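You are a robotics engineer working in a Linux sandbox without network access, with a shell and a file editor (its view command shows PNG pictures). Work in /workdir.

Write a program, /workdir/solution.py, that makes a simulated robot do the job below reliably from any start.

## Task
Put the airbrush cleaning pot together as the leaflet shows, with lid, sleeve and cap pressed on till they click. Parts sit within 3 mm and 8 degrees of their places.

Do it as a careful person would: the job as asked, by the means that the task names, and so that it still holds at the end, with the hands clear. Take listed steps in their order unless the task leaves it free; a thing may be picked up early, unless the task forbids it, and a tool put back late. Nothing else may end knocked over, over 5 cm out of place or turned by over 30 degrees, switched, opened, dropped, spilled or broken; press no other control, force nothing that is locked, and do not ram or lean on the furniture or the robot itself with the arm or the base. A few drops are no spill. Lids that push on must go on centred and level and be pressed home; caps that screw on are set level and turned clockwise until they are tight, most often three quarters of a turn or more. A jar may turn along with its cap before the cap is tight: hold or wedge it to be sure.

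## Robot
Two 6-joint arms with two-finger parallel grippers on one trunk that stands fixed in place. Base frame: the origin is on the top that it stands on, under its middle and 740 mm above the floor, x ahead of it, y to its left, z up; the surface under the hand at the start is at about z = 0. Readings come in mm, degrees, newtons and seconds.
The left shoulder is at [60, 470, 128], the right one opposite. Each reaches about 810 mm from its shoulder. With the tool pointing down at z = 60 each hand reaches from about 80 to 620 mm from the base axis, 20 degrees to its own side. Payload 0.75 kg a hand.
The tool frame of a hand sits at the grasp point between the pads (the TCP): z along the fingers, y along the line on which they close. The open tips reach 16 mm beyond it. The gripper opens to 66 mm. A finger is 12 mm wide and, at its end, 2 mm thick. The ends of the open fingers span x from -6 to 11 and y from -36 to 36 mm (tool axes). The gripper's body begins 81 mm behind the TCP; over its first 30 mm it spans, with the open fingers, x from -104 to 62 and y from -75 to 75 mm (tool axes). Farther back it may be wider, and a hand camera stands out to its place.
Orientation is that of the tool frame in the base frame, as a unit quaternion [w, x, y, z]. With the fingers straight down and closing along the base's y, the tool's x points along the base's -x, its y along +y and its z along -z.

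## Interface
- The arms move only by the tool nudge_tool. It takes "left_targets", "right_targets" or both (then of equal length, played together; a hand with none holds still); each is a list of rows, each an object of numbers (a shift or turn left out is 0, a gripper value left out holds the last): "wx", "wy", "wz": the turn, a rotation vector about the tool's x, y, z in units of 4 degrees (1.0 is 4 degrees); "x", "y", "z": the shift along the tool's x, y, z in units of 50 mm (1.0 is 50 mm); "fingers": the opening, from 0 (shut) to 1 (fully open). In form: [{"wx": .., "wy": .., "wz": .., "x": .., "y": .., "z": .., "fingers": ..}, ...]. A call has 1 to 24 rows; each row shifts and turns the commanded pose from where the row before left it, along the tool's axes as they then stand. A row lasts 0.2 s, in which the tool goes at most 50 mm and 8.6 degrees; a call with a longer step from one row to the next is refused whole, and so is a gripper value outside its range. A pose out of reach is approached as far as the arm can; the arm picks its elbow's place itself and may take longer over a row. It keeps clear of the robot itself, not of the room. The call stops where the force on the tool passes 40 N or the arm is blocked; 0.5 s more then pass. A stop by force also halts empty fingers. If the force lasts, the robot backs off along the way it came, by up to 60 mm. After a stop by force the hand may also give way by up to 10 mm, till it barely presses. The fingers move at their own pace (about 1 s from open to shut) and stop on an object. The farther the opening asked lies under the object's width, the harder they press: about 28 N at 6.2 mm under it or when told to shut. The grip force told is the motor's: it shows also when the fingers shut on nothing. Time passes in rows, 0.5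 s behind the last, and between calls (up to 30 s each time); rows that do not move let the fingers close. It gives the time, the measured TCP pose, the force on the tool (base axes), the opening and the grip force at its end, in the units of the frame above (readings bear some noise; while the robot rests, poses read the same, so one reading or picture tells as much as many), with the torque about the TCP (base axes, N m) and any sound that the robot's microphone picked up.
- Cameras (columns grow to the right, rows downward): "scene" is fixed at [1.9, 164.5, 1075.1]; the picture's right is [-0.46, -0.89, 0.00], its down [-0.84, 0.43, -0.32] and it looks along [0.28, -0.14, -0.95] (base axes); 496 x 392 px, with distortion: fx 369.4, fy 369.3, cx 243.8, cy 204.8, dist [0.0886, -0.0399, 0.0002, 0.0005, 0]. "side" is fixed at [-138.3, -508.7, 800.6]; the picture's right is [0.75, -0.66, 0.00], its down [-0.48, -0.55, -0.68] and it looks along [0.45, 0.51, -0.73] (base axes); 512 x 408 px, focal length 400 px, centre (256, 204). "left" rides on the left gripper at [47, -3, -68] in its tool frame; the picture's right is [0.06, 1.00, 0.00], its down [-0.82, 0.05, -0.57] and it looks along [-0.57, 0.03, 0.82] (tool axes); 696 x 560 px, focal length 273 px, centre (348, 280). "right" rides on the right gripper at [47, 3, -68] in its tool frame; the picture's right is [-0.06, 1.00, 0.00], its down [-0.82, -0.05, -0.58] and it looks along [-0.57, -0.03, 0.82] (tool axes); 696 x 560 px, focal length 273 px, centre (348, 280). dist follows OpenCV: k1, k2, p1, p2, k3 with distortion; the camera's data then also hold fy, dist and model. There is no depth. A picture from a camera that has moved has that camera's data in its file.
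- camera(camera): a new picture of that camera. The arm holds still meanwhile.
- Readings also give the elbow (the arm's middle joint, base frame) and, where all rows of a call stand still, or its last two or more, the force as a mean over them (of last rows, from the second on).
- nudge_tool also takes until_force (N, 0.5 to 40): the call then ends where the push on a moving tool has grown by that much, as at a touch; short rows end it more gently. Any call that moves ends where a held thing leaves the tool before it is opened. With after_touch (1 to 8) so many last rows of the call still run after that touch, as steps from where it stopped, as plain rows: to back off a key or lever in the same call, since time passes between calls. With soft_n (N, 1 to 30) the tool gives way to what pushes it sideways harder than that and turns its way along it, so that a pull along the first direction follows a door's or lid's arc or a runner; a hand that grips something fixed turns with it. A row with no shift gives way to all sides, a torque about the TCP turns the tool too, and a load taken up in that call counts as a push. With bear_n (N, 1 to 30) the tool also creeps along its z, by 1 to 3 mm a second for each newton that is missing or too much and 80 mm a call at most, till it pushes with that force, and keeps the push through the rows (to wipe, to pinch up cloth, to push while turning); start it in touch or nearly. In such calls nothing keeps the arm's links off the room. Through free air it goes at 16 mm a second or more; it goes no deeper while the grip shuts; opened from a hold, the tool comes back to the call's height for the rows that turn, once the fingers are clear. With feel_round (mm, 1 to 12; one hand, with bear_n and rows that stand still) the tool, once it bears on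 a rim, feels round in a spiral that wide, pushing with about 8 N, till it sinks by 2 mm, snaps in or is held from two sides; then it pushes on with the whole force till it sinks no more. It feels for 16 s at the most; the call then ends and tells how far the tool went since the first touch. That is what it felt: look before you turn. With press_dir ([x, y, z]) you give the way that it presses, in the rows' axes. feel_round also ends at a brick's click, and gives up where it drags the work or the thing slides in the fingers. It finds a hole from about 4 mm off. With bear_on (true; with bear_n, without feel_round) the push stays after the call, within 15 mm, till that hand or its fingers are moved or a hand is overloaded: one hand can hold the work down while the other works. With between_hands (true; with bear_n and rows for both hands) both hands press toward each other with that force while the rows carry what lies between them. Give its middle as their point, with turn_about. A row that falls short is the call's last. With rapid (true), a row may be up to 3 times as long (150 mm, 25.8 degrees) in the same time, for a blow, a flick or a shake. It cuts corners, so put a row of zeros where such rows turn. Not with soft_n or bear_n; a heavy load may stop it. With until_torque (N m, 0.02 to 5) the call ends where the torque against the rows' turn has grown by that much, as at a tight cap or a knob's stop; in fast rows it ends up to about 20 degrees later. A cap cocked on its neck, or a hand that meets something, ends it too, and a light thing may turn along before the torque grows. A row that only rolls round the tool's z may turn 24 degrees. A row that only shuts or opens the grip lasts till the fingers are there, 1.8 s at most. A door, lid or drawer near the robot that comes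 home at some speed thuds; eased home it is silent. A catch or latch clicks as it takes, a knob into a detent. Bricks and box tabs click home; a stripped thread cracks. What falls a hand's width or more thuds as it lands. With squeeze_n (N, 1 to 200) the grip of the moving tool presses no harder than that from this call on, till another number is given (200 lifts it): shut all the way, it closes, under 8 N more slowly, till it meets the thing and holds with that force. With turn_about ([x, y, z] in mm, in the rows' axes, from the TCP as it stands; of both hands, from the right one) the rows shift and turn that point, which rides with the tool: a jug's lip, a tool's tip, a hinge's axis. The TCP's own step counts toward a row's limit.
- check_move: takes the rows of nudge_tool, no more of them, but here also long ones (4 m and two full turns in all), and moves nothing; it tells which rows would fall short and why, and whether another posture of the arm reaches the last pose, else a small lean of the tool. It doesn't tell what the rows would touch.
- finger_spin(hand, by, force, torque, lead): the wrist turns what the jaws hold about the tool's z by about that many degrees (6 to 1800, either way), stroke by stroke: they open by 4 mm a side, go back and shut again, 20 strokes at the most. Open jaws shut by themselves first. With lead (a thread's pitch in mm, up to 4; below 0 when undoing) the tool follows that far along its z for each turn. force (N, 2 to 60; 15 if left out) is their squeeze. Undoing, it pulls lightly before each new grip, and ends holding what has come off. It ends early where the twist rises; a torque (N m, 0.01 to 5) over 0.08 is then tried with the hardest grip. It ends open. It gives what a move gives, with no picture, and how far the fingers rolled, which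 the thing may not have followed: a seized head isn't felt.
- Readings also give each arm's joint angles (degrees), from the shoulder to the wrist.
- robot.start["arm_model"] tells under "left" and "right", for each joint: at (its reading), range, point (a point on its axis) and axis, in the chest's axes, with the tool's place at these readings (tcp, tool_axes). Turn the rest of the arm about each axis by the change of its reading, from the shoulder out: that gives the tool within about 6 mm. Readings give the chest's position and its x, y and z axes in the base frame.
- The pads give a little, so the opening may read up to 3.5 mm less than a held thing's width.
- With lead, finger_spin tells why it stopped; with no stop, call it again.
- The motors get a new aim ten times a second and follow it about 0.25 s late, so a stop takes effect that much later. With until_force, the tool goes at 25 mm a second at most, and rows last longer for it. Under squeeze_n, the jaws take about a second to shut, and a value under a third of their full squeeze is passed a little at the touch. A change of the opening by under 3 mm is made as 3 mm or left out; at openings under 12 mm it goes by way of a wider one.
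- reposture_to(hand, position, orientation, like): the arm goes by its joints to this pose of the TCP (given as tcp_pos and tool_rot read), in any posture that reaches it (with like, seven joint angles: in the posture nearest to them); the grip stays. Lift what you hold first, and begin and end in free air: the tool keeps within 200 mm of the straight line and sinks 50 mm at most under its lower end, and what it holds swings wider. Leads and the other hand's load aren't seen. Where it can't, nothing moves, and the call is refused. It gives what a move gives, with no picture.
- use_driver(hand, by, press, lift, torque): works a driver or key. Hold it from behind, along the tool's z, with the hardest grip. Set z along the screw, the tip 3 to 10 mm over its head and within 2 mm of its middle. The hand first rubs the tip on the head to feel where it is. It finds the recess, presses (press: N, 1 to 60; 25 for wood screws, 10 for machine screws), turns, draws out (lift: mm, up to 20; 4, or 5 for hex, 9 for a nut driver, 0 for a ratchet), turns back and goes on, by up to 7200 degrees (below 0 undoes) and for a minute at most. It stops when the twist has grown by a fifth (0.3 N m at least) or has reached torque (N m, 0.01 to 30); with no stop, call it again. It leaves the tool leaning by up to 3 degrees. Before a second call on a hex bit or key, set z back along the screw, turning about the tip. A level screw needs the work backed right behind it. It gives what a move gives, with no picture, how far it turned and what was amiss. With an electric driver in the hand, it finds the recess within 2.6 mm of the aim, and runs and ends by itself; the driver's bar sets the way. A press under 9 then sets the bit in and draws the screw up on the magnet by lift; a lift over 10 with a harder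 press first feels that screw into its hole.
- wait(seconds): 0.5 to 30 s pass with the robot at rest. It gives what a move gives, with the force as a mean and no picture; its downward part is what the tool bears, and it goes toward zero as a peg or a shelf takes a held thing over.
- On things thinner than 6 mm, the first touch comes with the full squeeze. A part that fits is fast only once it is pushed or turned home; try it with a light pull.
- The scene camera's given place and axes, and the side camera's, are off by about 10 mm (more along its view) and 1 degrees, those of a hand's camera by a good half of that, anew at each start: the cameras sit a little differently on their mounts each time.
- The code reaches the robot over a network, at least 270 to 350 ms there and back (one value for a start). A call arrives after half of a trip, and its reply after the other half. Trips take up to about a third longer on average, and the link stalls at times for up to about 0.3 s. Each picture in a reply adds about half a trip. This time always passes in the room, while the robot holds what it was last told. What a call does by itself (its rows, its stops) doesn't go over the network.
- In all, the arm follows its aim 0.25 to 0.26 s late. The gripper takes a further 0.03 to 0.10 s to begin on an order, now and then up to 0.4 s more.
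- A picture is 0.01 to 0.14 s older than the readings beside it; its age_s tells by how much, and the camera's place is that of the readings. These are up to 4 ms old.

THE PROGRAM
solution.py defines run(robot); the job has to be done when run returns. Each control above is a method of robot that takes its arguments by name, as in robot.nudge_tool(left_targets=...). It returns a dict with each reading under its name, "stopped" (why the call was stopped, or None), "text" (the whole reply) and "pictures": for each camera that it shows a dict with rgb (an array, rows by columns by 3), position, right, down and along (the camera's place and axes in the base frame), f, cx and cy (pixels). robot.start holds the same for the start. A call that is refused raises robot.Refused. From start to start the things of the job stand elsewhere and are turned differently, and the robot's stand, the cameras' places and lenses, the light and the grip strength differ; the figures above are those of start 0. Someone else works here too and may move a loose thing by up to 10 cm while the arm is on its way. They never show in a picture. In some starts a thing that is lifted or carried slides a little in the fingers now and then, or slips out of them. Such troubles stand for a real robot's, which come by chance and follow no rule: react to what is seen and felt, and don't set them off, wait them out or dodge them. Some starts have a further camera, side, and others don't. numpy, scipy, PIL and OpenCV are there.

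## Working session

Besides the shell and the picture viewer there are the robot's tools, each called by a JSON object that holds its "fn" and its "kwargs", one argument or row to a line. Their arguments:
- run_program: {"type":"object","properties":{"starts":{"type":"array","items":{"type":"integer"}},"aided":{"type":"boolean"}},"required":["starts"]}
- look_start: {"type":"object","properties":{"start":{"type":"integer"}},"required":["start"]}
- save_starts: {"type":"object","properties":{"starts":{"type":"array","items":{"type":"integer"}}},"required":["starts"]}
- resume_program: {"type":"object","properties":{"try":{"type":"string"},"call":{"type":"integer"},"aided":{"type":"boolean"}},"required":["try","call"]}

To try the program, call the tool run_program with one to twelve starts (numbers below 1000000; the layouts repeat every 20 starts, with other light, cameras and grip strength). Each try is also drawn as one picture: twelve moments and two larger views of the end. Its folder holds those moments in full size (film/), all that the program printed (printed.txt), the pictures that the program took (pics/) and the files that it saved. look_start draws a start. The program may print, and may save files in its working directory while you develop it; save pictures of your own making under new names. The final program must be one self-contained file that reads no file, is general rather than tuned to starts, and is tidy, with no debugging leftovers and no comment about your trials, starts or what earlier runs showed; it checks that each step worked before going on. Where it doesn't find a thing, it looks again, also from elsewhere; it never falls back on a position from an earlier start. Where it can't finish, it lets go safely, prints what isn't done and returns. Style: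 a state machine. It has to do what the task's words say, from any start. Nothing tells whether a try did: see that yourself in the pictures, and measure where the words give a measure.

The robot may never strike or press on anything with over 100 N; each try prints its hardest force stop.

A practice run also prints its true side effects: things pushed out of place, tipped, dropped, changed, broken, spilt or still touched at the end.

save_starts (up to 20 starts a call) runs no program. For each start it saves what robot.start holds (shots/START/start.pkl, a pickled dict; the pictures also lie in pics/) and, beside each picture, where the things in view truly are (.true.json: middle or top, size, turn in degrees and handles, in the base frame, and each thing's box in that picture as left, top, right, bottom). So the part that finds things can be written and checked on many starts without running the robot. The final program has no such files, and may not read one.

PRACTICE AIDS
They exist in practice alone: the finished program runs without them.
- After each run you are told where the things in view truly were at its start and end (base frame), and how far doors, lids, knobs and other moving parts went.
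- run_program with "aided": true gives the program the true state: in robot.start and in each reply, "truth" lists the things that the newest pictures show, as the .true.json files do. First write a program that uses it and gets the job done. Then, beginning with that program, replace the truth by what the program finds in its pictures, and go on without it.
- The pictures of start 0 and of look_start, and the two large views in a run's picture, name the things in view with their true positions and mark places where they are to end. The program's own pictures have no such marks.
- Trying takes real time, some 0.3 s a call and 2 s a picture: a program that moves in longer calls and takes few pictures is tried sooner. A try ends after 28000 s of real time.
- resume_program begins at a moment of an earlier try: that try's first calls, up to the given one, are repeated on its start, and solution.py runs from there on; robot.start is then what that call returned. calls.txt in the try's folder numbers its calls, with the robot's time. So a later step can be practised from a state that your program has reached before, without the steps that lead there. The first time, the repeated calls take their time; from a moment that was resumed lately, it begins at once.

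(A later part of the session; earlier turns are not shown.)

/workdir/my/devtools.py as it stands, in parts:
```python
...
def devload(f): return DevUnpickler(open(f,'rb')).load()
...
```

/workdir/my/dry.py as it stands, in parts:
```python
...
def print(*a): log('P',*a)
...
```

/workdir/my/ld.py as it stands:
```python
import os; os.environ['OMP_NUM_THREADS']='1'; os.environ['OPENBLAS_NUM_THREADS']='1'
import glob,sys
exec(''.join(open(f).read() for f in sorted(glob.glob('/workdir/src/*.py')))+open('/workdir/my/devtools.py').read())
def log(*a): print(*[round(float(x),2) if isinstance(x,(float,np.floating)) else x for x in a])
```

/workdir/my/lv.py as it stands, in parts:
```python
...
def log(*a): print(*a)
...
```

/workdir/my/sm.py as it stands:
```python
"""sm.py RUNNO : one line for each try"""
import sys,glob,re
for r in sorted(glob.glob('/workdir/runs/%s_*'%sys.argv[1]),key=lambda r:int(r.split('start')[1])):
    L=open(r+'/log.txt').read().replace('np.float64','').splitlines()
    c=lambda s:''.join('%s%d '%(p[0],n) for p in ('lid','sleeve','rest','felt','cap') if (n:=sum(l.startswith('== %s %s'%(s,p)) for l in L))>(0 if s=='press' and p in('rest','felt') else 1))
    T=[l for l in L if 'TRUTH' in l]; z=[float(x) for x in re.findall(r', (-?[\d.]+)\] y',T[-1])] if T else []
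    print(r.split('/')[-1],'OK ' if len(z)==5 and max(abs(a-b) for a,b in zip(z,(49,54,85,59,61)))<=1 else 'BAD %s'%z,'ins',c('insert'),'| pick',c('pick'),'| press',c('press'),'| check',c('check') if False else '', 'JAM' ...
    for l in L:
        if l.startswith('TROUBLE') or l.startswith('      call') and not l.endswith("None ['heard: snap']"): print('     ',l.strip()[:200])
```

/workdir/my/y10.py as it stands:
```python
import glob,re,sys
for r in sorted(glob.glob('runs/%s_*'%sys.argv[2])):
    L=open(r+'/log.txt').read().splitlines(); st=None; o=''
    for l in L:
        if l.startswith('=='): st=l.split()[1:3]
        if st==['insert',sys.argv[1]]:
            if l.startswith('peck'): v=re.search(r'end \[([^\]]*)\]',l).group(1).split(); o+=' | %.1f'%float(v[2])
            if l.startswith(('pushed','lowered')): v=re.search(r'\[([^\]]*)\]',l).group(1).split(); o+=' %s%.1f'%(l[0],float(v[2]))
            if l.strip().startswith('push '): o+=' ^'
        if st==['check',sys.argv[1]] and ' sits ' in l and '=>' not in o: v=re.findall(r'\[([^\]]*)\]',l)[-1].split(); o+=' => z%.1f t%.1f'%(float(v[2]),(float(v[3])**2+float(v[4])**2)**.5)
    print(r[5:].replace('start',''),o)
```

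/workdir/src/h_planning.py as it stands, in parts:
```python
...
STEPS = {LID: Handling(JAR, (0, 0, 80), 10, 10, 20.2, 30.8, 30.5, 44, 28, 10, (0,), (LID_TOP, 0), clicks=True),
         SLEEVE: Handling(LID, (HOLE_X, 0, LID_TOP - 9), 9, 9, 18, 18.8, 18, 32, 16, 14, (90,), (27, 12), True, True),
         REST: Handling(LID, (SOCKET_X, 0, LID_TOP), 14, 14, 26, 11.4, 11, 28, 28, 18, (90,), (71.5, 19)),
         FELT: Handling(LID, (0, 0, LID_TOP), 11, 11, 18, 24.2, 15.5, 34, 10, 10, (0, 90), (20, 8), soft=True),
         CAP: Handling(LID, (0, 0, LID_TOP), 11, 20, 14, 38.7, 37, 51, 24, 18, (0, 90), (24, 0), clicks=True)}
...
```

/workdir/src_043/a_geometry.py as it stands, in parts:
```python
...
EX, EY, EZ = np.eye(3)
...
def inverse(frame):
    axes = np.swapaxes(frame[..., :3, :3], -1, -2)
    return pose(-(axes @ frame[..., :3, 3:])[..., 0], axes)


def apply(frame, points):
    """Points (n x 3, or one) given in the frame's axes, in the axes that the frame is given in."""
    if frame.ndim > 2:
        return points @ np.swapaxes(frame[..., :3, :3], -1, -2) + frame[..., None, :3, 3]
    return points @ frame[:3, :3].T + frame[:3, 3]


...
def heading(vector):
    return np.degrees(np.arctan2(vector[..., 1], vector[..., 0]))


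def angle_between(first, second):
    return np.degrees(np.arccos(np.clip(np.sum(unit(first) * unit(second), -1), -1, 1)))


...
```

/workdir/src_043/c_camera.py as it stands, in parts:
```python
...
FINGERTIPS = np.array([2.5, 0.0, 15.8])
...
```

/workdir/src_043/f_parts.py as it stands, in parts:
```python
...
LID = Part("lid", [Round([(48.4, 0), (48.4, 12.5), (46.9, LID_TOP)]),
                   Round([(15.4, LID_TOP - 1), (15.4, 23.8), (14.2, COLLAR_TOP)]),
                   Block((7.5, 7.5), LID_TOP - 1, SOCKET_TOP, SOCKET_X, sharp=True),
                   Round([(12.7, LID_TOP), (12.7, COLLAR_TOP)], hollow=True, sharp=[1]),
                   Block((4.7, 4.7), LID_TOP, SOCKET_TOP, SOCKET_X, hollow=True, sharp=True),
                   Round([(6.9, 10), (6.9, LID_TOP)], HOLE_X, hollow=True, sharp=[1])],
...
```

{"fn": "run_program", "kwargs": {
  "starts": [44,63,70,83,5510,8209,5409,79,5207,80,84,74],
  "aided": true
}}

```text
start 44: the program ran to its end; ended at 719 s after 445 calls; force stops 0; side effects: none; picture: runs/047_start44/film.png
truly, at the start (base frame, mm): glass jar middle [250.0, -8.0, 57.0], turned -129.0 degrees; forked rest middle [200.0, 289.0, 18.0], turned -164.0 degrees; felt filter middle [303.0, -166.0, 22.0], turned 126.0 degrees; pot lid middle [214.0, 155.0, 26.0], turned 15.0 degrees; rubber inlet sleeve middle [175.0, -136.0, 21.0], turned 155.0 degrees; filter cap middle [348.0, -108.0, 24.0], turned 179.0 degrees; work board middle [251.0, 29.0, 12.0], turned -89.0 degrees; cleaning pot leaflet middle [529.0, -22.0, 133.0], turned -90.0 degrees
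truly, at the end (base frame, mm): glass jar middle [254.0, -4.0, 57.0], turned -133.0 degrees; forked rest middle [255.0, 28.0, 142.0], turned -94.0 degrees; felt filter middle [254.0, -3.0, 116.0], turned 153.0 degrees; pot lid middle [254.0, -4.0, 106.0], turned -92.0 degrees; rubber inlet sleeve middle [253.0, -35.0, 111.0], turned -125.0 degrees; filter cap middle [254.0, -4.0, 118.0], turned -152.0 degrees
the lid is in its place
the sleeve is in its place
the rest is in its place
the felt is in its place
the cap is in its place
the pot is put together

start 63: the program ran to its end; ended at 674 s after 427 calls; force stops 1, the hardest at 40 N; side effects: none; picture: runs/047_start63/film.png
truly, at the start (base frame, mm): glass jar middle [348.0, 13.0, 57.0], turned 26.0 degrees; forked rest middle [203.0, 286.0, 18.0], turned -164.0 degrees; felt filter middle [235.0, 169.0, 22.0], turned 29.0 degrees; pot lid middle [208.0, 78.0, 26.0], turned 76.0 degrees; rubber inlet sleeve middle [220.0, -265.0, 21.0], turned -89.0 degrees; filter cap middle [325.0, -162.0, 24.0], turned -45.0 degrees; cleaning pot leaflet middle [528.0, -12.0, 133.0], turned -90.0 degrees; work board middle [255.0, 27.0, 12.0], turned -88.0 degrees
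truly, at the end (base frame, mm): glass jar middle [349.0, 12.0, 57.0], turned 27.0 degrees; forked rest middle [348.0, 44.0, 142.0], turned -88.0 degrees; felt filter middle [349.0, 12.0, 116.0], turned -13.0 degrees; pot lid middle [349.0, 12.0, 106.0], turned -87.0 degrees; rubber inlet sleeve middle [350.0, -19.0, 111.0], turned 166.0 degrees; filter cap middle [349.0, 12.0, 118.0], turned -65.0 degrees
the lid is in its place
press: the right arm was stopped: stopped in row 3 (right hand): the force on the tool passed its limit at 40 N (the readings are from after the stop); the commanded pose is now the measured one
the sleeve is in its place
the rest is in its place
the felt is in its place
the cap is in its place
the pot is put together

start 70: the program ran to its end; ended at 836 s after 572 calls; force stops 0; side effects: none; picture: runs/047_start70/film.png
truly, at the start (base frame, mm): glass jar middle [361.0, -18.0, 57.0], turned 101.0 degrees; forked rest middle [302.0, 271.0, 18.0], turned -164.0 degrees; felt filter middle [402.0, 72.0, 22.0], turned -23.0 degrees; pot lid middle [318.0, 160.0, 26.0], turned -89.0 degrees; rubber inlet sleeve middle [282.0, -120.0, 26.0], turned -89.0 degrees; filter cap middle [371.0, -126.0, 24.0], turned 159.0 degrees; work board middle [351.0, 11.0, 12.0], turned -89.0 degrees; cleaning pot leaflet middle [633.0, -12.0, 133.0], turned -90.0 degrees
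truly, at the end (base frame, mm): glass jar middle [294.0, 24.0, 57.0], turned 103.0 degrees; forked rest middle [293.0, 56.0, 142.0], turned -87.0 degrees; felt filter middle [294.0, 24.0, 116.0], turned 91.0 degrees; pot lid middle [294.0, 24.0, 106.0], turned -87.0 degrees; rubber inlet sleeve middle [296.0, -8.0, 111.0], turned -84.0 degrees; filter cap middle [294.0, 24.0, 118.0], turned 169.0 degrees; display stand box middle [422.0, 674.0, 8.0], turned -92.0 degrees
the lid is in its place
the sleeve is in its place
the rest is in its place
insert: the felt sits so in the hand that the fingers would meet the pot
the felt is in its place
the cap is in its place
the pot is put together

start 83: the program ran to its end; ended at 792 s after 503 calls; force stops 0; side effects: none; picture: runs/047_start83/film.png
truly, at the start (base frame, mm): glass jar middle [348.0, 13.0, 57.0], turned 26.0 degrees; forked rest middle [203.0, 286.0, 18.0], turned -164.0 degrees; felt filter middle [235.0, 169.0, 22.0], turned 29.0 degrees; pot lid middle [208.0, 78.0, 26.0], turned 76.0 degrees; rubber inlet sleeve middle [220.0, -265.0, 21.0], turned -89.0 degrees; filter cap middle [325.0, -162.0, 24.0], turned -45.0 degrees; work board middle [255.0, 27.0, 12.0], turned -88.0 degrees; cleaning pot leaflet middle [528.0, -12.0, 133.0], turned -90.0 degrees
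truly, at the end (base frame, mm): glass jar middle [349.0, 16.0, 57.0], turned 28.0 degrees; forked rest middle [347.0, 48.0, 142.0], turned -87.0 degrees; pot lid middle [349.0, 16.0, 106.0], turned -86.0 degrees; rubber inlet sleeve middle [351.0, -15.0, 111.0], turned -178.0 degrees; filter cap middle [349.0, 16.0, 118.0], turned -62.0 degrees
the lid is in its place
the sleeve is in its place
the rest is in its place
the felt is in its place
the cap is in its place
the pot is put together

start 5510: the program ran to its end; ended at 828 s after 473 calls; force stops 0; side effects: none; picture: runs/047_start5510/film.png
truly, at the start (base frame, mm): glass jar middle [361.0, -18.0, 57.0], turned 101.0 degrees; forked rest middle [302.0, 271.0, 18.0], turned -164.0 degrees; felt filter middle [402.0, 72.0, 22.0], turned -23.0 degrees; pot lid middle [318.0, 160.0, 26.0], turned -89.0 degrees; rubber inlet sleeve middle [282.0, -120.0, 26.0], turned -89.0 degrees; filter cap middle [371.0, -126.0, 24.0], turned 159.0 degrees; work board middle [351.0, 11.0, 12.0], turned -89.0 degrees; cleaning pot leaflet middle [633.0, -12.0, 133.0], turned -90.0 degrees
truly, at the end (base frame, mm): glass jar middle [362.0, -17.0, 57.0], turned 103.0 degrees; forked rest middle [360.0, 15.0, 142.0], turned -88.0 degrees; felt filter middle [362.0, -17.0, 116.0], turned 95.0 degrees; pot lid middle [362.0, -17.0, 106.0], turned -86.0 degrees; rubber inlet sleeve middle [365.0, -48.0, 111.0], turned -81.0 degrees; filter cap middle [362.0, -17.0, 118.0], turned 172.0 degrees; display stand box middle [422.0, 674.0, 8.0], turned -92.0 degrees
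the lid is in its place
the sleeve is in its place
the rest is in its place
pick: the fingers have missed the felt
pick: the fingers have missed the felt
pick: the fingers have missed the felt
pick: the fingers have missed the felt
carry: the left arm was stopped: stopped in row 18 (left hand): the held thing left the tool; the commanded pose is now the measured one
the felt is in its place
the cap is in its place
the pot is put together

start 8209: the program ran to its end; ended at 688 s after 443 calls; force stops 0; side effects: none; picture: runs/047_start8209/film.png
truly, at the start (base frame, mm): glass jar middle [294.0, -72.0, 57.0], turned 5.0 degrees; forked rest middle [211.0, 247.0, 18.0], turned -167.0 degrees; felt filter middle [208.0, 43.0, 22.0], turned -48.0 degrees; pot lid middle [273.0, 142.0, 26.0], turned 129.0 degrees; rubber inlet sleeve middle [327.0, -237.0, 21.0], turned -29.0 degrees; filter cap middle [198.0, -182.0, 24.0], turned 40.0 degrees; work board middle [251.0, -14.0, 12.0], turned -91.0 degrees; cleaning pot leaflet middle [523.0, 57.0, 133.0], turned -92.0 degrees
truly, at the end (base frame, mm): glass jar middle [297.0, -73.0, 57.0], turned 6.0 degrees; forked rest middle [297.0, -41.0, 142.0], turned -91.0 degrees; felt filter middle [297.0, -73.0, 116.0], turned -38.0 degrees; pot lid middle [297.0, -73.0, 106.0], turned -91.0 degrees; rubber inlet sleeve middle [296.0, -105.0, 111.0], turned 178.0 degrees; filter cap middle [297.0, -73.0, 118.0], turned 64.0 degrees
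the lid is in its place
the sleeve is in its place
the rest is in its place
the felt is in its place
the cap is in its place
the pot is put together

start 5409: the program ran to its end; ended at 714 s after 457 calls; force stops 0; side effects: none; picture: runs/047_start5409/film.png
truly, at the start (base frame, mm): glass jar middle [294.0, -72.0, 57.0], turned 5.0 degrees; forked rest middle [211.0, 247.0, 18.0], turned -167.0 degrees; felt filter middle [208.0, 43.0, 22.0], turned -48.0 degrees; pot lid middle [273.0, 142.0, 26.0], turned 129.0 degrees; rubber inlet sleeve middle [327.0, -237.0, 21.0], turned -29.0 degrees; filter cap middle [198.0, -182.0, 24.0], turned 40.0 degrees; work board middle [251.0, -14.0, 12.0], turned -91.0 degrees; cleaning pot leaflet middle [523.0, 57.0, 133.0], turned -92.0 degrees
truly, at the end (base frame, mm): glass jar middle [293.0, -73.0, 57.0], turned 7.0 degrees; forked rest middle [292.0, -41.0, 142.0], turned -89.0 degrees; felt filter middle [292.0, -72.0, 116.0], turned -35.0 degrees; pot lid middle [293.0, -73.0, 106.0], turned -89.0 degrees; rubber inlet sleeve middle [293.0, -104.0, 111.0], turned -178.0 degrees; filter cap middle [293.0, -73.0, 118.0], turned 62.0 degrees
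the lid is in its place
the sleeve is in its place
the rest is in its place
the felt is in its place
the cap is in its place
the pot is put together

start 79: the program ran to its end; ended at 670 s after 429 calls; force stops 0; side effects: none; picture: runs/047_start79/film.png
truly, at the start (base frame, mm): glass jar middle [335.0, -190.0, 57.0], turned 130.0 degrees; forked rest middle [199.0, 252.0, 18.0], turned -166.0 degrees; felt filter middle [330.0, 9.0, 22.0], turned 152.0 degrees; pot lid middle [291.0, 130.0, 26.0], turned 41.0 degrees; rubber inlet sleeve middle [169.0, -317.0, 21.0], turned 151.0 degrees; filter cap middle [228.0, -25.0, 24.0], turned 40.0 degrees; display stand box middle [322.0, 674.0, 8.0], turned -92.0 degrees
truly, at the end (base frame, mm): glass jar middle [335.0, -189.0, 57.0], turned 130.0 degrees; forked rest middle [334.0, -157.0, 142.0], turned -87.0 degrees; felt filter middle [335.0, -190.0, 116.0], turned 158.0 degrees; pot lid middle [335.0, -189.0, 106.0], turned -87.0 degrees; rubber inlet sleeve middle [337.0, -221.0, 111.0], turned -158.0 degrees; filter cap middle [335.0, -189.0, 118.0], turned 51.0 degrees; display stand box middle [322.0, 674.0, 8.0], turned -92.0 degrees
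the lid is in its place
the sleeve is in its place
the rest is in its place
the felt is in its place
the cap is in its place
the pot is put together

start 5207: the program ran to its end; ended at 652 s after 397 calls; force stops 0; side effects: none; picture: runs/047_start5207/film.png
truly, at the start (base frame, mm): glass jar middle [191.0, -48.0, 57.0], turned 97.0 degrees; forked rest middle [177.0, 288.0, 18.0], turned -162.0 degrees; felt filter middle [344.0, -75.0, 22.0], turned 126.0 degrees; pot lid middle [291.0, 184.0, 26.0], turned -39.0 degrees; rubber inlet sleeve middle [183.0, -206.0, 21.0], turned -111.0 degrees; filter cap middle [326.0, 14.0, 24.0], turned 18.0 degrees; display stand box middle [322.0, 674.0, 8.0], turned -92.0 degrees
truly, at the end (base frame, mm): glass jar middle [190.0, -50.0, 57.0], turned 96.0 degrees; forked rest middle [188.0, -18.0, 142.0], turned -87.0 degrees; felt filter middle [189.0, -50.0, 116.0], turned 155.0 degrees; pot lid middle [190.0, -50.0, 106.0], turned -87.0 degrees; rubber inlet sleeve middle [192.0, -82.0, 111.0], turned -140.0 degrees; filter cap middle [190.0, -50.0, 118.0], turned 38.0 degrees; display stand box middle [322.0, 674.0, 8.0], turned -92.0 degrees
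the lid is in its place
the sleeve is in its place
the rest is in its place
the felt is in its place
the cap is in its place
the pot is put together

start 80: the program ran to its end; ended at 703 s after 429 calls; force stops 0; side effects: none; picture: runs/047_start80/film.png
truly, at the start (base frame, mm): glass jar middle [288.0, -20.0, 57.0], turned 87.0 degrees; forked rest middle [217.0, 244.0, 18.0], turned -170.0 degrees; felt filter middle [325.0, -105.0, 22.0], turned -39.0 degrees; pot lid middle [184.0, 134.0, 26.0], turned -130.0 degrees; rubber inlet sleeve middle [186.0, -306.0, 21.0], turned 143.0 degrees; filter cap middle [193.0, 11.0, 24.0], turned 47.0 degrees; display stand box middle [322.0, 674.0, 8.0], turned -92.0 degrees
truly, at the end (base frame, mm): glass jar middle [286.0, -17.0, 57.0], turned 89.0 degrees; forked rest middle [288.0, 15.0, 142.0], turned -95.0 degrees; felt filter middle [286.0, -16.0, 116.0], turned -45.0 degrees; pot lid middle [286.0, -17.0, 106.0], turned -93.0 degrees; rubber inlet sleeve middle [284.0, -48.0, 111.0], turned -152.0 degrees; filter cap middle [286.0, -17.0, 118.0], turned 6.0 degrees; display stand box middle [322.0, 674.0, 8.0], turned -92.0 degrees
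the lid is in its place
the sleeve is in its place
the rest is in its place
the felt is in its place
the cap is in its place
the pot is put together

start 84: the program ran to its end; ended at 768 s after 480 calls; force stops 0; side effects: none; picture: runs/047_start84/film.png
truly, at the start (base frame, mm): glass jar middle [250.0, -8.0, 57.0], turned -129.0 degrees; forked rest middle [200.0, 289.0, 18.0], turned -164.0 degrees; felt filter middle [303.0, -166.0, 22.0], turned 126.0 degrees; pot lid middle [214.0, 155.0, 26.0], turned 15.0 degrees; rubber inlet sleeve middle [175.0, -136.0, 21.0], turned 155.0 degrees; filter cap middle [348.0, -107.0, 24.0], turned 179.0 degrees; work board middle [251.0, 29.0, 12.0], turned -89.0 degrees; cleaning pot leaflet middle [529.0, -21.0, 133.0], turned -90.0 degrees
truly, at the end (base frame, mm): glass jar middle [249.0, -8.0, 57.0], turned -127.0 degrees; forked rest middle [248.0, 24.0, 142.0], turned -88.0 degrees; felt filter middle [249.0, -8.0, 116.0], turned 160.0 degrees; pot lid middle [249.0, -8.0, 106.0], turned -87.0 degrees; rubber inlet sleeve middle [251.0, -40.0, 111.0], turned -138.0 degrees; filter cap middle [249.0, -8.0, 118.0], turned -147.0 degrees; display stand box middle [322.0, 674.0, 8.0], turned -92.0 degrees
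the lid is in its place
the sleeve is in its place
the rest is in its place
the felt is in its place
the cap is in its place
the pot is put together

start 74: the program ran to its end; ended at 637 s after 410 calls; force stops 0; side effects: none; picture: runs/047_start74/film.png
truly, at the start (base frame, mm): glass jar middle [317.0, -104.0, 57.0], turned 39.0 degrees; forked rest middle [253.0, 216.0, 18.0], turned -165.0 degrees; felt filter middle [328.0, 16.0, 22.0], turned 32.0 degrees; pot lid middle [268.0, 105.0, 26.0], turned -90.0 degrees; rubber inlet sleeve middle [221.0, -115.0, 21.0], turned -29.0 degrees; filter cap middle [391.0, -218.0, 24.0], turned -91.0 degrees; cleaning pot leaflet middle [563.0, 60.0, 133.0], turned -89.0 degrees; work board middle [298.0, -45.0, 12.0], turned -90.0 degrees
truly, at the end (base frame, mm): glass jar middle [320.0, -102.0, 57.0], turned 39.0 degrees; forked rest middle [320.0, -70.0, 142.0], turned -91.0 degrees; felt filter middle [320.0, -102.0, 116.0], turned 62.0 degrees; pot lid middle [320.0, -102.0, 106.0], turned -91.0 degrees; rubber inlet sleeve middle [319.0, -133.0, 111.0], turned -158.0 degrees; filter cap middle [320.0, -102.0, 118.0], turned -77.0 degrees; display stand box middle [372.0, 674.0, 8.0], turned -92.0 degrees; work board middle [299.0, -45.0, 12.0], turned -90.0 degrees
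the lid is in its place
the sleeve is in its place
the rest is in its place
the felt is in its place
the cap is in its place
the pot is put together
```

```bash
cd /workdir; python my/sm.py 047; python my/y10.py felt 047; for r in runs/047_*; do echo $r $(awk '/^== insert felt/{f=1} /^== /&&!/insert felt/{f=0} f&&/^way/{print}' $r/log.txt); done
```

```text
047_start44 OK  ins  | pick s2  | press  | check  
047_start63 OK  ins  | pick  | press  | check  
      call 203 {} stopped in row 3 (right hand): the force on the tool passed its limit at 40 N (the readings are from after the stop); the commanded pose is now the measured one ['heard: snap']
      TROUBLE Trouble('the right arm was stopped: stopped in row 3 (right hand): the force on the tool passed its limit at 40 N (the readings are from after the stop); the commanded pose is now the measured
047_start70 OK  ins r3 f5  | pick f2  | press  | check  
      TROUBLE Trouble('the felt sits so in the hand that the fingers would meet the pot')
047_start74 OK  ins s2  | pick  | press  | check  
047_start79 OK  ins  | pick  | press  | check  
047_start80 OK  ins  | pick  | press  | check  
047_start83 OK  ins r2 f2  | pick  | press  | check  
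047_start84 OK  ins r2  | pick s2  | press  | check  
047_start5207 OK  ins  | pick  | press  | check  
047_start5409 OK  ins  | pick  | press  | check  
047_start5510 OK  ins  | pick f5  | press f1  | check  
      TROUBLE Trouble('the fingers have missed the felt')
      TROUBLE Trouble('the fingers have missed the felt')
      TROUBLE Trouble('the fingers have missed the felt')
      TROUBLE Trouble('the fingers have missed the felt')
      call 338 {} stopped in row 18 (left hand): the held thing left the tool; the commanded pose is now the measured one []
      TROUBLE Trouble('the left arm was stopped: stopped in row 18 (left hand): the held thing left the tool; the commanded pose is now the measured one')
047_start8209 OK  ins  | pick  | press  | check  
047_44  | 1.8 => z0.5 t0.6
047_5207  | 10.6 ^ p8.1 l4.5 => z-0.2 t1.2
047_5409  | 4.7 ^ ^ p0.7 l0.6 => z0.2 t0.9
047_5510  => z6.2 t0.5
047_63  | 0.4 => z0.3 t0.2
047_70  | 9.9 ^ ^ p9.4 | 10.2 ^ ^ p10.2 | 10.1 ^ ^ p10.0 | 3.4 => z-0.1 t0.4
047_74  | 0.7 => z0.9 t0.8
047_79  | 3.4 => z-0.5 t0.4
047_80  | 3.7 ^ p0.7 l0.4 => z0.7 t0.5
047_8209  | 3.9 => z1.0 t0.7
047_83  | 7.0 ^ ^ p6.7 | 0.8 => z0.7 t0.9
047_84  | 1.0 => z0.2 t0.2
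runs/047_start44 way [1.81 5.81 7. 8.32]
runs/047_start5207 way [1.81 5.81 6.91 8.95]
runs/047_start5409 way [1.81 4.32 5.8 6.56]
runs/047_start5510
runs/047_start63 way [1.27 1.49 1.5 4.85]
runs/047_start70 way [-3.49 -3.49 0.14 1.76] way [1.81 5.81 9.01 9.02] way [1.81 5.81 8.11 8.27] way [1.81 5.81 6.41 7.69] way [1.81 4.73 5.98 6.64]
runs/047_start74 way [1.81 5.33 5.92 7.35]
runs/047_start79 way [1.81 5.81 7.93 8.68]
runs/047_start80 way [1.81 4.48 5.91 6.47]
runs/047_start8209 way [1.81 5.81 7.28 8.41]
runs/047_start83 way [1.09 1.28 1.27 4.71] way [1.17 1.48 1.47 4.77]
runs/047_start84 way [1.81 5.81 7.02 8.35]
```

```bash
cd /workdir; awk '/^== approach felt/{f=1} /^== approach cap/{f=0} f' runs/047_start5510/log.txt | cut -c1-230
```

```text
== approach felt call 249 t 415.8
plan felt left 9.09 False lean 48 bend 78 q4  -54 q5  59 q6  109 | lean 48 bend 39 q4   51 q5  86 q6  -95 |
     sight felt [400.61  72.33  11.92] -110 0 0.91 0.48
   35 spot felt 0.86 0.35 0.03
== pick felt call 252 t 420.8
     settle [-0.1  -0.17 -0.14] 0.17 [ 0.19  0.92  0.42 -0.14 -0.21  0.21] [ 3.7 -2.9  4.6]
     settle [-1.11  0.08  0.67] 0.17 [ 0.13  0.92  0.42 -0.06 -0.21  0.21] [ 0.9 -2.5  3.3]
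     settle [1.42 0.42 2.05] 0.22 [-0.1  -0.92  0.27  0.14 -0.18  0.13] [13.5 -8.  -4.7]
     settle [ 1.02 -0.89  1.29] 0.15 [ 0.19 -0.92 -0.36 -0.01 -0.16  0.21] [ 2.8 -3.2 -6.6]
     settle [ 0.53 -0.56  0.33] 0.23 [ 0.   -0.83 -0.42  0.14 -0.04 -0.17] [ 1.1 -1.4 -5.3]
grip [ 0.53 -0.56  0.33] 0.0 16.9 [ 4.6 -3.7 -4.7]
TROUBLE Trouble('the fingers have missed the felt') 
== recover felt call 259 t 433.5
== find felt call 260 t 435.4
watch lean 10 bend 52 q4    4 q5  84 q6   -6 | 255.37
watch lean 30 bend 50 q4  -27 q5  90 q6   90 | 255.37
     sight felt [399.03  64.57  12.06] 0 0 0.8 0.78
     sight felt [405.09  73.88  23.82] -122 90 0.58 0.76
     sight felt [394.48  56.93  23.83] 58 90 0.58 0.76
     sight felt [394.12  57.32  23.9 ] 54 90 0.6 0.76
== approach felt call 267 t 452.5
plan felt left 9.72 False lean 48 bend 97 q4  -73 q5  29 q6  104 | lean 48 bend 39 q4   51 q5  86 q6  -95 |
     sight felt [399.21  64.81  12.  ] -80 0 0.81 0.48
   36 spot felt 0.79 0.3 0.02
== pick felt call 270 t 458.9
     settle [-1.05 -0.46 -2.14] 0.37 [ 0.07  0.92  0.42 -0.14 -0.21  0.21] [ 2.5 -2.3  4.6]
     settle [-0.73 -1.41 -0.97] 0.29 [-0.19  0.92  0.35 -0.14 -0.14  0.21] [ 0.8 -0.3  4.5]
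     settle [ 0.92  0.53 -0.32] 0.35 [-0.08  0.92 -0.42  0.14 -0.05 -0.11] [-5.8  6.5  2.7]
grip [ 0.92  0.53 -0.32] 0.0 0.1 [-5.2  5.5  1.8]
TROUBLE Trouble('the fingers have missed the felt') 
== recover felt call 275 t 469.9
== find felt call 276 t 471.7
watch lean 10 bend 50 q4    1 q5  85 q6   10 | 255.37
watch lean 30 bend 54 q4   33 q5  86 q6  -87 | 255.37
     sight felt [402.38  52.32  11.79] 0 0 0.79 0.77
     sight felt [391.31  48.64  23.89] 17 90 0.63 0.75
     sight felt [410.44  54.48  23.89] -163 90 0.63 0.75
     sight felt [410.76  53.96  23.81] -167 90 0.63 0.76
== approach felt call 283 t 489.7
plan felt left 12.07 False lean 48 bend 75 q4  -54 q5  59 q6  107 | lean 48 bend 39 q4   51 q5  86 q6  -95 |
     sight felt [402.13  52.76  11.95] -110 0 0.81 0.49
     sight felt [402.16  52.89  12.03] 0 0 0.79 0.51
   37 spot felt 0.78 0.53 0.02
== pick felt call 287 t 501.4
     settle [ 0.94 -0.33  0.13] 0.19 [ 0.16  0.92  0.11 -0.14 -0.16  0.21] [ 3.  -1.7  3.7]
     settle [ 0.91 -1.41 -0.15] 0.32 [ 0.14  0.92 -0.12 -0.13  0.08  0.21] [ 4.5 -1.8  4.9]
     settle [ 1.46 -1.6   4.14] 0.55 [-0.19  0.58 -0.42 -0.04 -0.03 -0.01] [-12.8   9.2   2.1]
     settle [1.26 0.78 2.12] 0.47 [-0.03 -0.92 -0.3  -0.11 -0.07  0.21] [-4.8  4.5 -4.8]
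     settle [0.51 0.38 1.54] 0.16 [ 0.19 -0.92  0.37 -0.13  0.07 -0.14] [ 5.8 -5.3 -3.2]
     settle [ 0.11 -0.03  1.25] 0.21 [ 0.19 -0.92  0.42 -0.14  0.04 -0.04] [ 8.4 -7.3 -5.1]
     settle [ 0.38 -0.7   0.97] 0.28 [ 0.07 -0.92  0.42 -0.08 -0.21 -0.21] [ 6.9 -6.8 -5.4]
     settle [-0.36  0.08 -0.2 ] 0.2 [-0.07 -0.85 -0.42 -0.14 -0.04  0.18] [-1.9  1.6 -6.8]
grip [-0.36  0.08 -0.2 ] 0.0 12.8 [ 1.3  0.3 -4.6]
TROUBLE Trouble('the fingers have missed the felt') 
== recover felt call 297 t 516.6
== find felt call 298 t 518.5
watch lean 20 bend 70 q4   -1 q5  67 q6   12 | 255.37
watch lean 40 bend 55 q4   38 q5  73 q6  -78 | 252.14
     sight felt [401.42  45.11  12.05] 0 0 0.81 0.69
     sight felt [398.94  54.51  23.1 ] -74 90 0.72 0.67
     sight felt [404.32  35.24  23.1 ] 106 90 0.72 0.67
     sight felt [399.73  54.51  23.11] -79 90 0.68 0.68
== approach felt call 305 t 536.6
plan felt left 12.77 False lean 48 bend 93 q4  -71 q5  28 q6  100 | lean 48 bend 39 q4   51 q5  86 q6  -95 |
     sight felt [401.35  45.34  12.05] -80 0 0.89 0.48
   38 spot felt 0.85 0.25 0.02
== pick felt call 309 t 549.5
     settle [-0.9  -0.26  1.46] 0.25 [-0.19  0.92  0.32 -0.14  0.11  0.21] [ 1.8 -0.6  2.7]
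     settle [-0.18 -0.45 -1.21] 0.2 [-0.19  0.92  0.23 -0.14  0.01  0.21] [ 3.3 -1.4  4.6]
     settle [ 0.26 -0.79  1.07] 0.33 [-0.18  0.92 -0.42 -0.14  0.14  0.21] [-6.9  7.7  3.4]
     settle [ 0.29 -0.32  0.61] 0.39 [-0.14 -0.17 -0.41 -0.14  0.21  0.21] [-4.4  6.2 -0.9]
grip [ 0.29 -0.32  0.61] 0.0 11.9 [-4.   3.  -0.5]
TROUBLE Trouble('the fingers have missed the felt') 
== recover felt call 315 t 560.8
== find felt call 318 t 565.9
watch lean 20 bend 68 q4   -1 q5  67 q6   11 | 255.37
watch lean 40 bend 56 q4   39 q5  73 q6  -79 | 252.14
     sight felt [402.66  33.26  12.11] 0 0 0.76 0.68
     sight felt [400.43  42.47  23.13] -76 90 0.66 0.66
     sight felt [405.13  23.03  23.13] 104 90 0.66 0.66
     sight felt [404.73  22.92  23.12] 101 90 0.61 0.67
== approach felt call 324 t 582.3
plan felt left 15.05 False lean 48 bend 71 q4  -53 q5  58 q6  104 | lean 48 bend 39 q4   51 q5  86 q6  -95 |
     sight felt [402.67  33.41  12.13] -110 0 0.85 0.48
   39 spot felt 0.81 0.15 0.03
== pick felt call 328 t 594.3
     settle [-0.67  0.06 -1.48] 0.27 [-0.19  0.92  0.38  0.05 -0.16  0.21] [ 4.  -2.4  4.3]
     settle [ 0.84 -0.6  -0.73] 0.45 [-0.19  0.92  0.39 -0.14 -0.21  0.21] [ 3.9 -2.4  4.7]
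     settle [0.03 0.39 0.65] 0.41 [-0.14  0.78 -0.3  -0.12 -0.21  0.14] [-12.    9.4   2.9]
grip [0.03 0.39 0.65] 17.8 7.9 [-9.9  6.7  1.8]
   40 held felt [np.float64(0.88)] [ 0.22 -0.04  1.3  -0.08  3.34  0.04] 16.4 8.2
== carry felt call 335 t 606.1
      call 338 {} stopped in row 18 (left hand): the held thing left the tool; the commanded pose is now the measured one []
TROUBLE Trouble('the left arm was stopped: stopped in row 18 (left hand): the held thing left the tool; the commanded pose is now the measured one') 
== recover felt call 338 t 625.4
== find felt call 341 t 630.2
== check felt call 341 t 630.2
watch lean 30 bend 62 q4   22 q5  62 q6  -42 | 157.32
   41 lid lid [np.float64(0.93)] [-0.28  0.44  0.21 -0.01 -0.1  -0.86]
   42 sits felt [np.float64(0.38), np.float64(0.4), np.float64(0.37)] [ 0.23  0.26  6.19 -0.17  0.49 -0.  ]
watch lean 40 bend 46 q4  -37 q5  82 q6   82 | 157.32
   43 lid lid [np.float64(0.88)] [-0.25 -0.01  0.17  0.2   0.25  0.22]
   44 sits felt [np.float64(0.97), np.float64(0.91), np.float64(0.91)] [-0.24  0.    5.28 -1.59 -0.53 -0.  ]
   TRUTH lid [0.0, 0.0, 49.0] y-85.0 t0; sleeve [2.0, -31.0, 54.0] y-80.0 t0; rest [-3.0, 32.0, 85.0] y-87.0 t0; filter [0.0, 2.0, 65.0] y88.0 t27; jar [363. -16.  57.]
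== press felt call 346 t 642.7
press right lean 15 bend 53 q4    5 q5  72 q6  -24 | [ 0.  0. 20.]
   45 lid lid [np.float64(0.97)] [ 0.45 -0.12 -0.19 -0.3  -0.25  0.03]
   46 sits felt [np.float64(0.74), np.float64(0.72), np.float64(0.75)] [-0.03 -0.19  7.51 -0.97  0.41  0.  ]
touch [ 0.21 -0.39 -0.11] [ 7.  10.5  4.5]
     push 4 [ 8.1 10.6  6.8] [ 0.01 -0.01  0.56  0.02 -0.54 -0.05] 2
pressed [ 0.05 -0.54 -2.71] [-0.3  1.1  1.6]
== check felt call 380 t 692.7
watch lean 20 bend 57 q4    7 q5  73 q6  -25 | 153.76
   47 lid lid [np.float64(0.95)] [ 0.01 -0.08 -0.17 -0.08 -0.18  0.07]
   48 sits felt [np.float64(0.97), np.float64(0.97), np.float64(0.56)] [-0.07 -0.05 -0.25 -0.16 -0.21 -0.  ]
   TRUTH lid [0.0, 0.0, 49.0] y-85.0 t0; sleeve [2.0, -31.0, 54.0] y-80.0 t0; rest [-3.0, 32.0, 85.0] y-87.0 t0; filter [-1.0, 0.0, 59.0] y96.0 t0; jar [363. -16.  57.]
== tick_off felt call 383 t 696.9
== find felt call 383 t 696.9
```

```bash
cd /workdir; cat > my/z11.py <<'E'
"""lean and depth of the grasps in finished runs"""
exec(open('my/lv.py').read())
import glob,sys,re,collections
for r in sorted(glob.glob('runs/%s_*'%sys.argv[1])):
    out=[]
    for m in re.finditer(r'== pick (%s) call (\d+)'%sys.argv[2],open(r+'/log.txt').read()):
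        job,name=devload(f'{r}/k{m[2]}.pkl'); g=job.plan.grasp; step=STEPS[job.part]
        tip=apply(g,FINGERTIPS); depth=(tip-EZ*step.grip)@g[:3,2]
        lean=angle_between(g[:3,2],-EZ)
        goal=job.plan.goal@g; lid=job.room.places[LID]
        out.append('%s lean%.0f d%.1f az%.0f%s c%.1f'%(job.plan.arm.side[0],lean,depth,heading((inverse(lid)@goal)[:3,1]),'*'*job.plan.aside,job.plan.cost))
    print(r[5:],' | '.join(out))
E
python my/z11.py 047 felt; python my/z11.py '04[0-3]' felt
```

```text
047_start44 r lean10 d5.0 az-100 c2.0
047_start5207 r lean10 d5.0 az-100 c2.0
047_start5409 r lean10 d5.0 az-100 c2.0
047_start5510 l lean48 d-1.5 az-170 c9.1 | l lean48 d-1.5 az-170 c9.7 | l lean48 d-1.5 az-170 c12.1 | l lean48 d-1.5 az-170 c12.8 | l lean48 d-1.5 az-170 c15.1
047_start63 l lean0 d5.0 az90 c3.3
047_start70 l lean0 d5.0 az90 c1.8 | l lean10 d5.0 az-100 c3.7
047_start74 r lean10 d5.0 az-100 c2.0
047_start79 r lean10 d5.0 az-100 c2.0
047_start80 r lean10 d5.0 az-100 c2.0
047_start8209 r lean10 d5.0 az-100 c2.0
047_start83 l lean0 d5.0 az90 c3.1
047_start84 r lean10 d5.0 az-100 c2.0
040_start44 r lean0 d5.0 az-90 c1.4
040_start47 r lean0 d5.0 az-90 c1.2
040_start52 r lean0 d5.0 az-90 c1.2
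040_start53 r lean0 d5.0 az-90 c1.2
040_start54 r lean10 d5.0 az-100 c2.0
040_start55 r lean0 d5.0 az-90 c1.5
040_start56 r lean10 d5.0 az-100 c2.3
040_start57 r lean20 d2.5 az-130 c2.3
040_start58 r lean20 d2.5 az-120 c2.2
040_start59 r lean10 d2.5 az-100 c1.8
040_start60 r lean10 d5.0 az-100 c2.0
040_start61 r lean20 d2.5 az-110 c2.2
041_start54 r lean10 d5.0 az-100 c2.0
041_start62 r lean20 d2.5 az-120 c2.2
041_start63 l lean10 d5.0 az90 c2.3
041_start64 r lean0 d5.0 az-90 c1.5
041_start65 r lean0 d5.0 az-90 c2.1
041_start66 r lean0 d5.0 az-90 c1.8
041_start67 r lean0 d5.0 az-90 c1.2
041_start68 r lean20 d2.5 az-120 c2.2
041_start69 r lean0 d5.0 az-90 c1.5
041_start70 l lean20 d2.5 az90 c3.0
041_start71 r lean0 d5.0 az-90 c1.4
041_start72 r lean0 d5.0 az-90 c1.2
042_start73 r lean0 d5.0 az-90 c1.3
042_start74 r lean10 d5.0 az-100 c2.0
042_start75 r lean0 d5.0 az-90 c1.4
042_start76 r lean10 d5.0 az-100 c2.2
042_start77 r lean20 d2.5 az-130 c2.3
042_start78 r lean20 d2.5 az-130 c2.3
042_start79 r lean10 d2.5 az-100 c1.8
042_start80 r lean0 d5.0 az-90 c1.3
042_start81 r lean20 d2.5 az-120 c2.2
042_start82 r lean20 d2.5 az-120 c2.2
042_start83 l lean10 d5.0 az90 c2.2
042_start84 r lean0 d5.0 az-90 c1.4
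043_start5005 r lean0 d5.0 az-90 c1.3
043_start5106 r lean0 d5.0 az-90 c1.7
043_start5207 r lean0 d5.0 az-90 c1.2
043_start5308 r lean20 d2.5 az-110 c2.2
043_start5409 r lean0 d5.0 az-90 c1.5
043_start5510 l lean20 d2.5 az90 c3.0
043_start5611 r lean0 d5.0 az-90 c1.4
043_start5712 r lean0 d5.0 az-90 c1.2
043_start5813 r lean0 d5.0 az-90 c1.2
043_start5914 r lean10 d5.0 az-100 c2.0
043_start6015 r lean0 d5.0 az-90 c1.5
043_start6116 r lean10 d5.0 az-100 c2.2
```

```bash
cd /workdir; ls runs/047_start5510 | head -80; cat my/lv.py; sed -n 1,200p src/f_parts.py
```

```text
calls.txt
film
film.png
k0.pkl
k121.pkl
k124.pkl
k127.pkl
k134.pkl
k136.pkl
k138.pkl
k155.pkl
k160.pkl
k163.pkl
k186.pkl
k189.pkl
k194.pkl
k201.pkl
k204.pkl
k206.pkl
k241.pkl
k246.pkl
k249.pkl
k252.pkl
k259.pkl
k260.pkl
k267.pkl
k270.pkl
k275.pkl
k276.pkl
k283.pkl
k287.pkl
k297.pkl
k298.pkl
k305.pkl
k309.pkl
k315.pkl
k318.pkl
k324.pkl
k328.pkl
k335.pkl
k338.pkl
k341.pkl
k346.pkl
k37.pkl
k380.pkl
k383.pkl
k386.pkl
k394.pkl
k396.pkl
k398.pkl
k427.pkl
k43.pkl
k432.pkl
k435.pkl
k465.pkl
k468.pkl
k472.pkl
k473.pkl
k51.pkl
k53.pkl
k55.pkl
k89.pkl
k94.pkl
k97.pkl
log.txt
o000.jpg
o001.jpg
o002.jpg
o003.jpg
o004.jpg
o005.jpg
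o006.jpg
o007.jpg
o008.jpg
o009.jpg
o010.jpg
o011.jpg
o012.jpg
o013.jpg
o014.jpg
exec(open('/workdir/my/ld.py').read())
def loadrun(d):
    L=pickle.load(open(d+'/log.pkl','rb')); st=L['start']; rigs={}
    for r in L['rigs']:
        g=Rig(st,r['side']); g.finger_mount=r['finger_mount']; g.values=r['values']; rigs[r['side']]=g
    V=[]
    for n,side,rgb,told,jit,op in L['views']:
        p=dict(st['pictures'][side]); p.update(rgb=rgb,position=told[:3,3],right=told[:3,0],down=told[:3,1],along=told[:3,2])
        v=View(p,rigs[side],op); v.jitter=jit; v.name=n; V.append(v)
    return L,rigs,V
def tile(ims,w):
    h=max(i.shape[0] for i in ims); ww=max(i.shape[1] for i in ims)
    ims=[np.pad(i,((0,h-i.shape[0]),(0,ww-i.shape[1]),(0,0))) for i in ims]
    ims+= [np.zeros_like(ims[0])]*((-len(ims))%w)
    return np.vstack([np.hstack(ims[i:i+w]) for i in range(0,len(ims),w)])
def save(n,im): cv2.imwrite('/workdir/pics/'+n+'.png',np.ascontiguousarray(im[...,::-1]))
def rect(v,F,half,z=0,sc=8,gam=.55,grid=10):
    n=int(2*half*sc); g=(np.arange(n)+.5)/sc-half
    P=np.stack([*np.meshgrid(g,-g),np.full((n,n),z)],-1)
    im=sample(v.rgb,v.pixels(apply(F,P.reshape(-1,3))).reshape(n,n,2))
    im=(255*np.clip(im/255.,0,1)**gam).astype(np.uint8)
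    for a in np.arange(-(half//grid)*grid,half,grid):
        for b in np.arange(-(half//grid)*grid,half,grid):
            cv2.drawMarker(im,(int((a+half)*sc),int((half-b)*sc)),(0,255,0) if a or b else (255,0,0),cv2.MARKER_CROSS,5)
    return im
def crop(v,c,half,n=420,gam=.8):
    cam=v.camera; d=unit(c-cam[:3,3]); x=unit(np.cross(d,EZ)); y=np.cross(x,d)
    return rect(v,pose(c,np.c_[x,y,-d]),half,0,n/2/half,gam,1000)
NAMES={'glass jar':JAR,'pot lid':LID,'rubber inlet sleeve':SLEEVE,'forked rest':REST,'felt filter':FELT,'filter cap':CAP}
def log(*a): print(*a)
def overlay(v,part,place,others=(),n=330,held=False):
    if held: place=v.tool@place
    pts=seen_outline(part,place,v,others)[0]; px=v.pixels(apply(place,pts)); al=v.pixels(apply(place,part.skin))
    lo=np.maximum(al.min(0),0)-14; sc=n/(np.minimum(al.max(0),[696,560])+14-lo).max(); A=np.c_[np.eye(2)*sc,-lo*sc]
    im=cv2.warpAffine((255*np.clip(v.rgb/255,0,1)**.6).astype(np.uint8),A,(n,n),flags=cv2.INTER_CUBIC)
    for p in (px-lo)*sc: cv2.circle(im,tuple(np.round(p).astype(int)),1,(0,255,0),-1)
    return im[::-1,::-1]
# ---------------------------------------------------------------------------- the parts' shapes

class Round:
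    """A turned solid, or a hole, from its (radius, height) profile.  Sharp rings show even against the part itself."""

    def __init__(self, profile, x=0.0, hollow=False, sharp=()):
        self.radii, self.heights = np.array(profile, float).T
        self.centre, self.hollow = x * EX, hollow
        rings = []
        for index, (radius, height) in enumerate(profile):
            axes = about(2, np.linspace(0, 360, int(16 + 1.8 * radius), endpoint=False))
            rings.append(np.c_[self.centre + axes[..., 0] * radius + EZ * height, axes[..., 1],
                               np.full(len(axes), index in sharp)])
        self.rings = np.vstack(rings)

    def distance(self, points):
        height = points[..., 2]
        beside = np.hypot(points[..., 0] - self.centre[0], points[..., 1]) - np.interp(height, self.heights, self.radii)
        return np.maximum(beside, np.maximum(self.heights[0] - height, height - self.heights[-1]))

    def edges(self, eye):
        """Rows of point (3), tangent (3) and sharpness: the rings, and the flanks as the eye sees them."""
        if self.hollow:
            return self.rings
        heights = np.linspace(self.heights[0], self.heights[-1], 4 + int(np.ptp(self.heights) / 3))[1:-1]
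        radii = np.interp(heights, self.heights, self.radii)
        spread = np.degrees(np.arccos(np.minimum(radii / (size((eye - self.centre)[:2]) + 1e-6), 1)))
        flanks = [np.c_[self.centre + about(2, heading(eye - self.centre) + way * spread)[..., 0] * radii[:, None]
                        + EZ * heights[:, None], np.tile([0, 0, 1, 0], (len(heights), 1))] for way in (-1, 1)]
        return np.vstack([self.rings] + flanks)


class Block:
    """A box, or a square hole.  If sharp, its top edges show even against the part itself."""

    def __init__(self, half, low, high, x=0.0, y=0.0, hollow=False, sharp=False):
        self.centre, self.half = np.array([x, y, (low + high) / 2]), np.array([*half, (high - low) / 2])
        self.hollow = hollow
        lines = []
        for axis, first, second in itertools.product(range(3), (-1, 1), (-1, 1)):
            for share in np.linspace(-1, 1, 4 + int(self.half[axis] / 1.4))[1:-1]:
                corner = np.roll([share, first, second], axis)
                lines.append(np.r_[self.centre + corner * self.half, np.eye(3)[axis], sharp and corner[2] == 1])
        self.lines = np.array(lines)

    def distance(self, points):
        beyond = np.abs(points - self.centre) - self.half
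        return np.maximum(np.maximum(beyond[..., 0], beyond[..., 1]), beyond[..., 2])

    def edges(self, eye):
        return self.lines


class Part:
    """A part's shape in its own axes: the origin under its middle and z up, as it sits in the finished pot."""

    ALONG_RAY = np.r_[0.6, 1.2, np.arange(2, 60, 1.7)][:, None]

    def __init__(self, name, pieces, tilts, tones, symmetry=0):
        """It can lie at the tilts about its y axis; tones bound its colour; symmetry is its period, 0 if round."""
        self.name, self.pieces, self.tilts, self.symmetry = name, pieces, tilts, symmetry
        self.tones = np.array(tones, np.float32).T
        self.skin = np.vstack([piece.edges(EX * 500)[:, :3] for piece in pieces if not piece.hollow])
        self.height, self.radius = self.skin[:, 2].max(), size(self.skin[:, :2]).max()
        self.middle = EZ * self.height / 2

    def distance(self, points):
        """About how far points lie outside the part; below zero within it."""
        distance = np.inf
        for piece in self.pieces:
            own = piece.distance(points)
            distance = np.maximum(distance, -own) if piece.hollow else np.minimum(distance, own)
        return distance

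    def likeness(self, view):
        """How well each pixel's colour suits the part, from 0 to 1."""
        low, high = self.tones
        within = np.minimum(view.tones - low, high - view.tones) / (0.05, 0.1, 0.15)
        return np.clip(within + 0.5, 0, 1).prod(2, np.float32)

    def lying(self, place, yaw, tilt):
        """Its pose when it rests on a level top with its middle over this place."""
        tipped = about(1, tilt)
        rise = -((self.skin - self.middle) @ tipped[2]).min()
        return pose(place + EZ * rise, about(2, yaw) @ tipped) @ pose(-self.middle)

    def outline(self, eye):
        """Points and tangents of the edges that show from the eye."""
        edges = np.vstack([piece.edges(eye) for piece in self.pieces])
        rays = unit(eye - edges[:, :3])[:, None]
        hidden = self.distance(edges[:, None, :3] + self.ALONG_RAY * rays).min(1) < -0.08
        backed = self.distance(edges[:, None, :3] - self.ALONG_RAY * rays).min(1) < -0.02
        edges = edges[~hidden & ((edges[:, 6] > 0) | ~backed)]
        return edges[:, :3], edges[:, 3:6]


class Squashed(Part):
    """A soft part as the fingers flatten it, to a share of its width along its y axis."""

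    def __init__(self, part, share):
        vars(self).update(vars(part))
        self.whole, self.scale = part, np.array([1, share, 1])

    def distance(self, points):
        return self.whole.distance(points / self.scale)

    def outline(self, eye):
        return [values * self.scale for values in self.whole.outline(eye / self.scale)]


class Assembly(Part):
    """A part as one shape with the parts that sit in it; the members' poses are given in its axes."""

    def __init__(self, part, members):
        vars(self).update(vars(part))
        self.members = members

    def distance(self, points):
        return np.min([part.distance(apply(inverse(place), points)) for part, place in self.members], 0)

    def outline(self, eye):
        outlines = [np.hstack([apply(place, points), tangents @ place[:3, :3].T]) for part, place in self.members
                    for points, tangents in [part.outline(apply(inverse(place), eye))]]
        edges = np.vstack(outlines)
        rays = edges[:, None, :3] + self.ALONG_RAY * unit(eye - edges[:, :3])[:, None]
        edges = edges[self.distance(rays).min(1) > -0.08]
        return edges[:, :3], edges[:, 3:]


class Hand:
    """A gripper's shape, for what it hides from the other arm's camera."""

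    BODY = [Block((26, 76), -100, -74, -5), Block((42, 25), -138, -92, -71), Block((36, 32), -260, -100),
            Block((12, 12), -111, -58, 50)]

    def __init__(self, opening):
        self.opening = opening

    def distance(self, points):
        fingers = np.maximum(finger_distance(points, self.opening), -100 - points[..., 2])
        return np.min([fingers] + [block.distance(points) for block in self.BODY], 0)


LID_TOP, COLLAR_TOP, SOCKET_TOP, SOCKET_X, HOLE_X = 14.0, 25.0, 28.0, -32.0, 31.5
JAR = Part("jar", [Round([(44, 0), (44, 90)])], (0,), [(-0.17, -0.045), (0.0, 0.27), (-0.45, 0.15)])
LID = Part("lid", [Round([(48.4, 0), (48.4, 12.5), (46.9, LID_TOP)]),
                   Round([(15.4, LID_TOP - 1), (15.4, 23.8), (14.2, COLLAR_TOP)]),
                   Block((7.5, 7.5), LID_TOP - 1, SOCKET_TOP, SOCKET_X, sharp=True),
                   Round([(12.7, LID_TOP), (12.7, COLLAR_TOP)], hollow=True, sharp=[1]),
                   Block((4.7, 4.7), LID_TOP, SOCKET_TOP, SOCKET_X, hollow=True, sharp=True),
                   Round([(6.9, 10), (6.9, LID_TOP)], HOLE_X, hollow=True, sharp=[1])],
           (0,), [(-0.3, 0.0), (0.15, 0.55), (-9, -0.45)], 360)
SLEEVE = Part("sleeve", [Round([(5.4, 0), (6.65, 1.5), (6.65, 9.5)]),
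                         Round([(9.4, 9), (9.4, 26.2), (8.6, 27)], sharp=[0])],
              (0, 90, 180), [(0.5, 9), (-9, 9), (-9, 0)])
REST = Part("rest", [Block((4.35, 4.4), 0, 15), Block((5.7, 5.75), 14.2, 53), Block((5.75, 12.55), 52, 56.3),
                     Block((5.7, 2.1), 55, 71.5, y=10.45), Block((5.7, 2.1), 55, 71.5, y=-10.45)],
            (90,), [(-0.36, -0.13), (0.2, 0.6), (-1.2, 0.2)], 180)
FELT = Part("felt", [Round([(11.3, 0), (12.1, 0.8), (12.1, 19.2), (11.3, 20)])],
            (0, 90), [(-0.28, -0.06), (0.1, 0.42), (0.0, 9)])
CAP = Part("cap", [Round([(19.35, 0), (19.35, 22.5), (17.9, 24)])], (0, 90), [(-9, -0.33), (0.5, 9), (-9, 9)])
```

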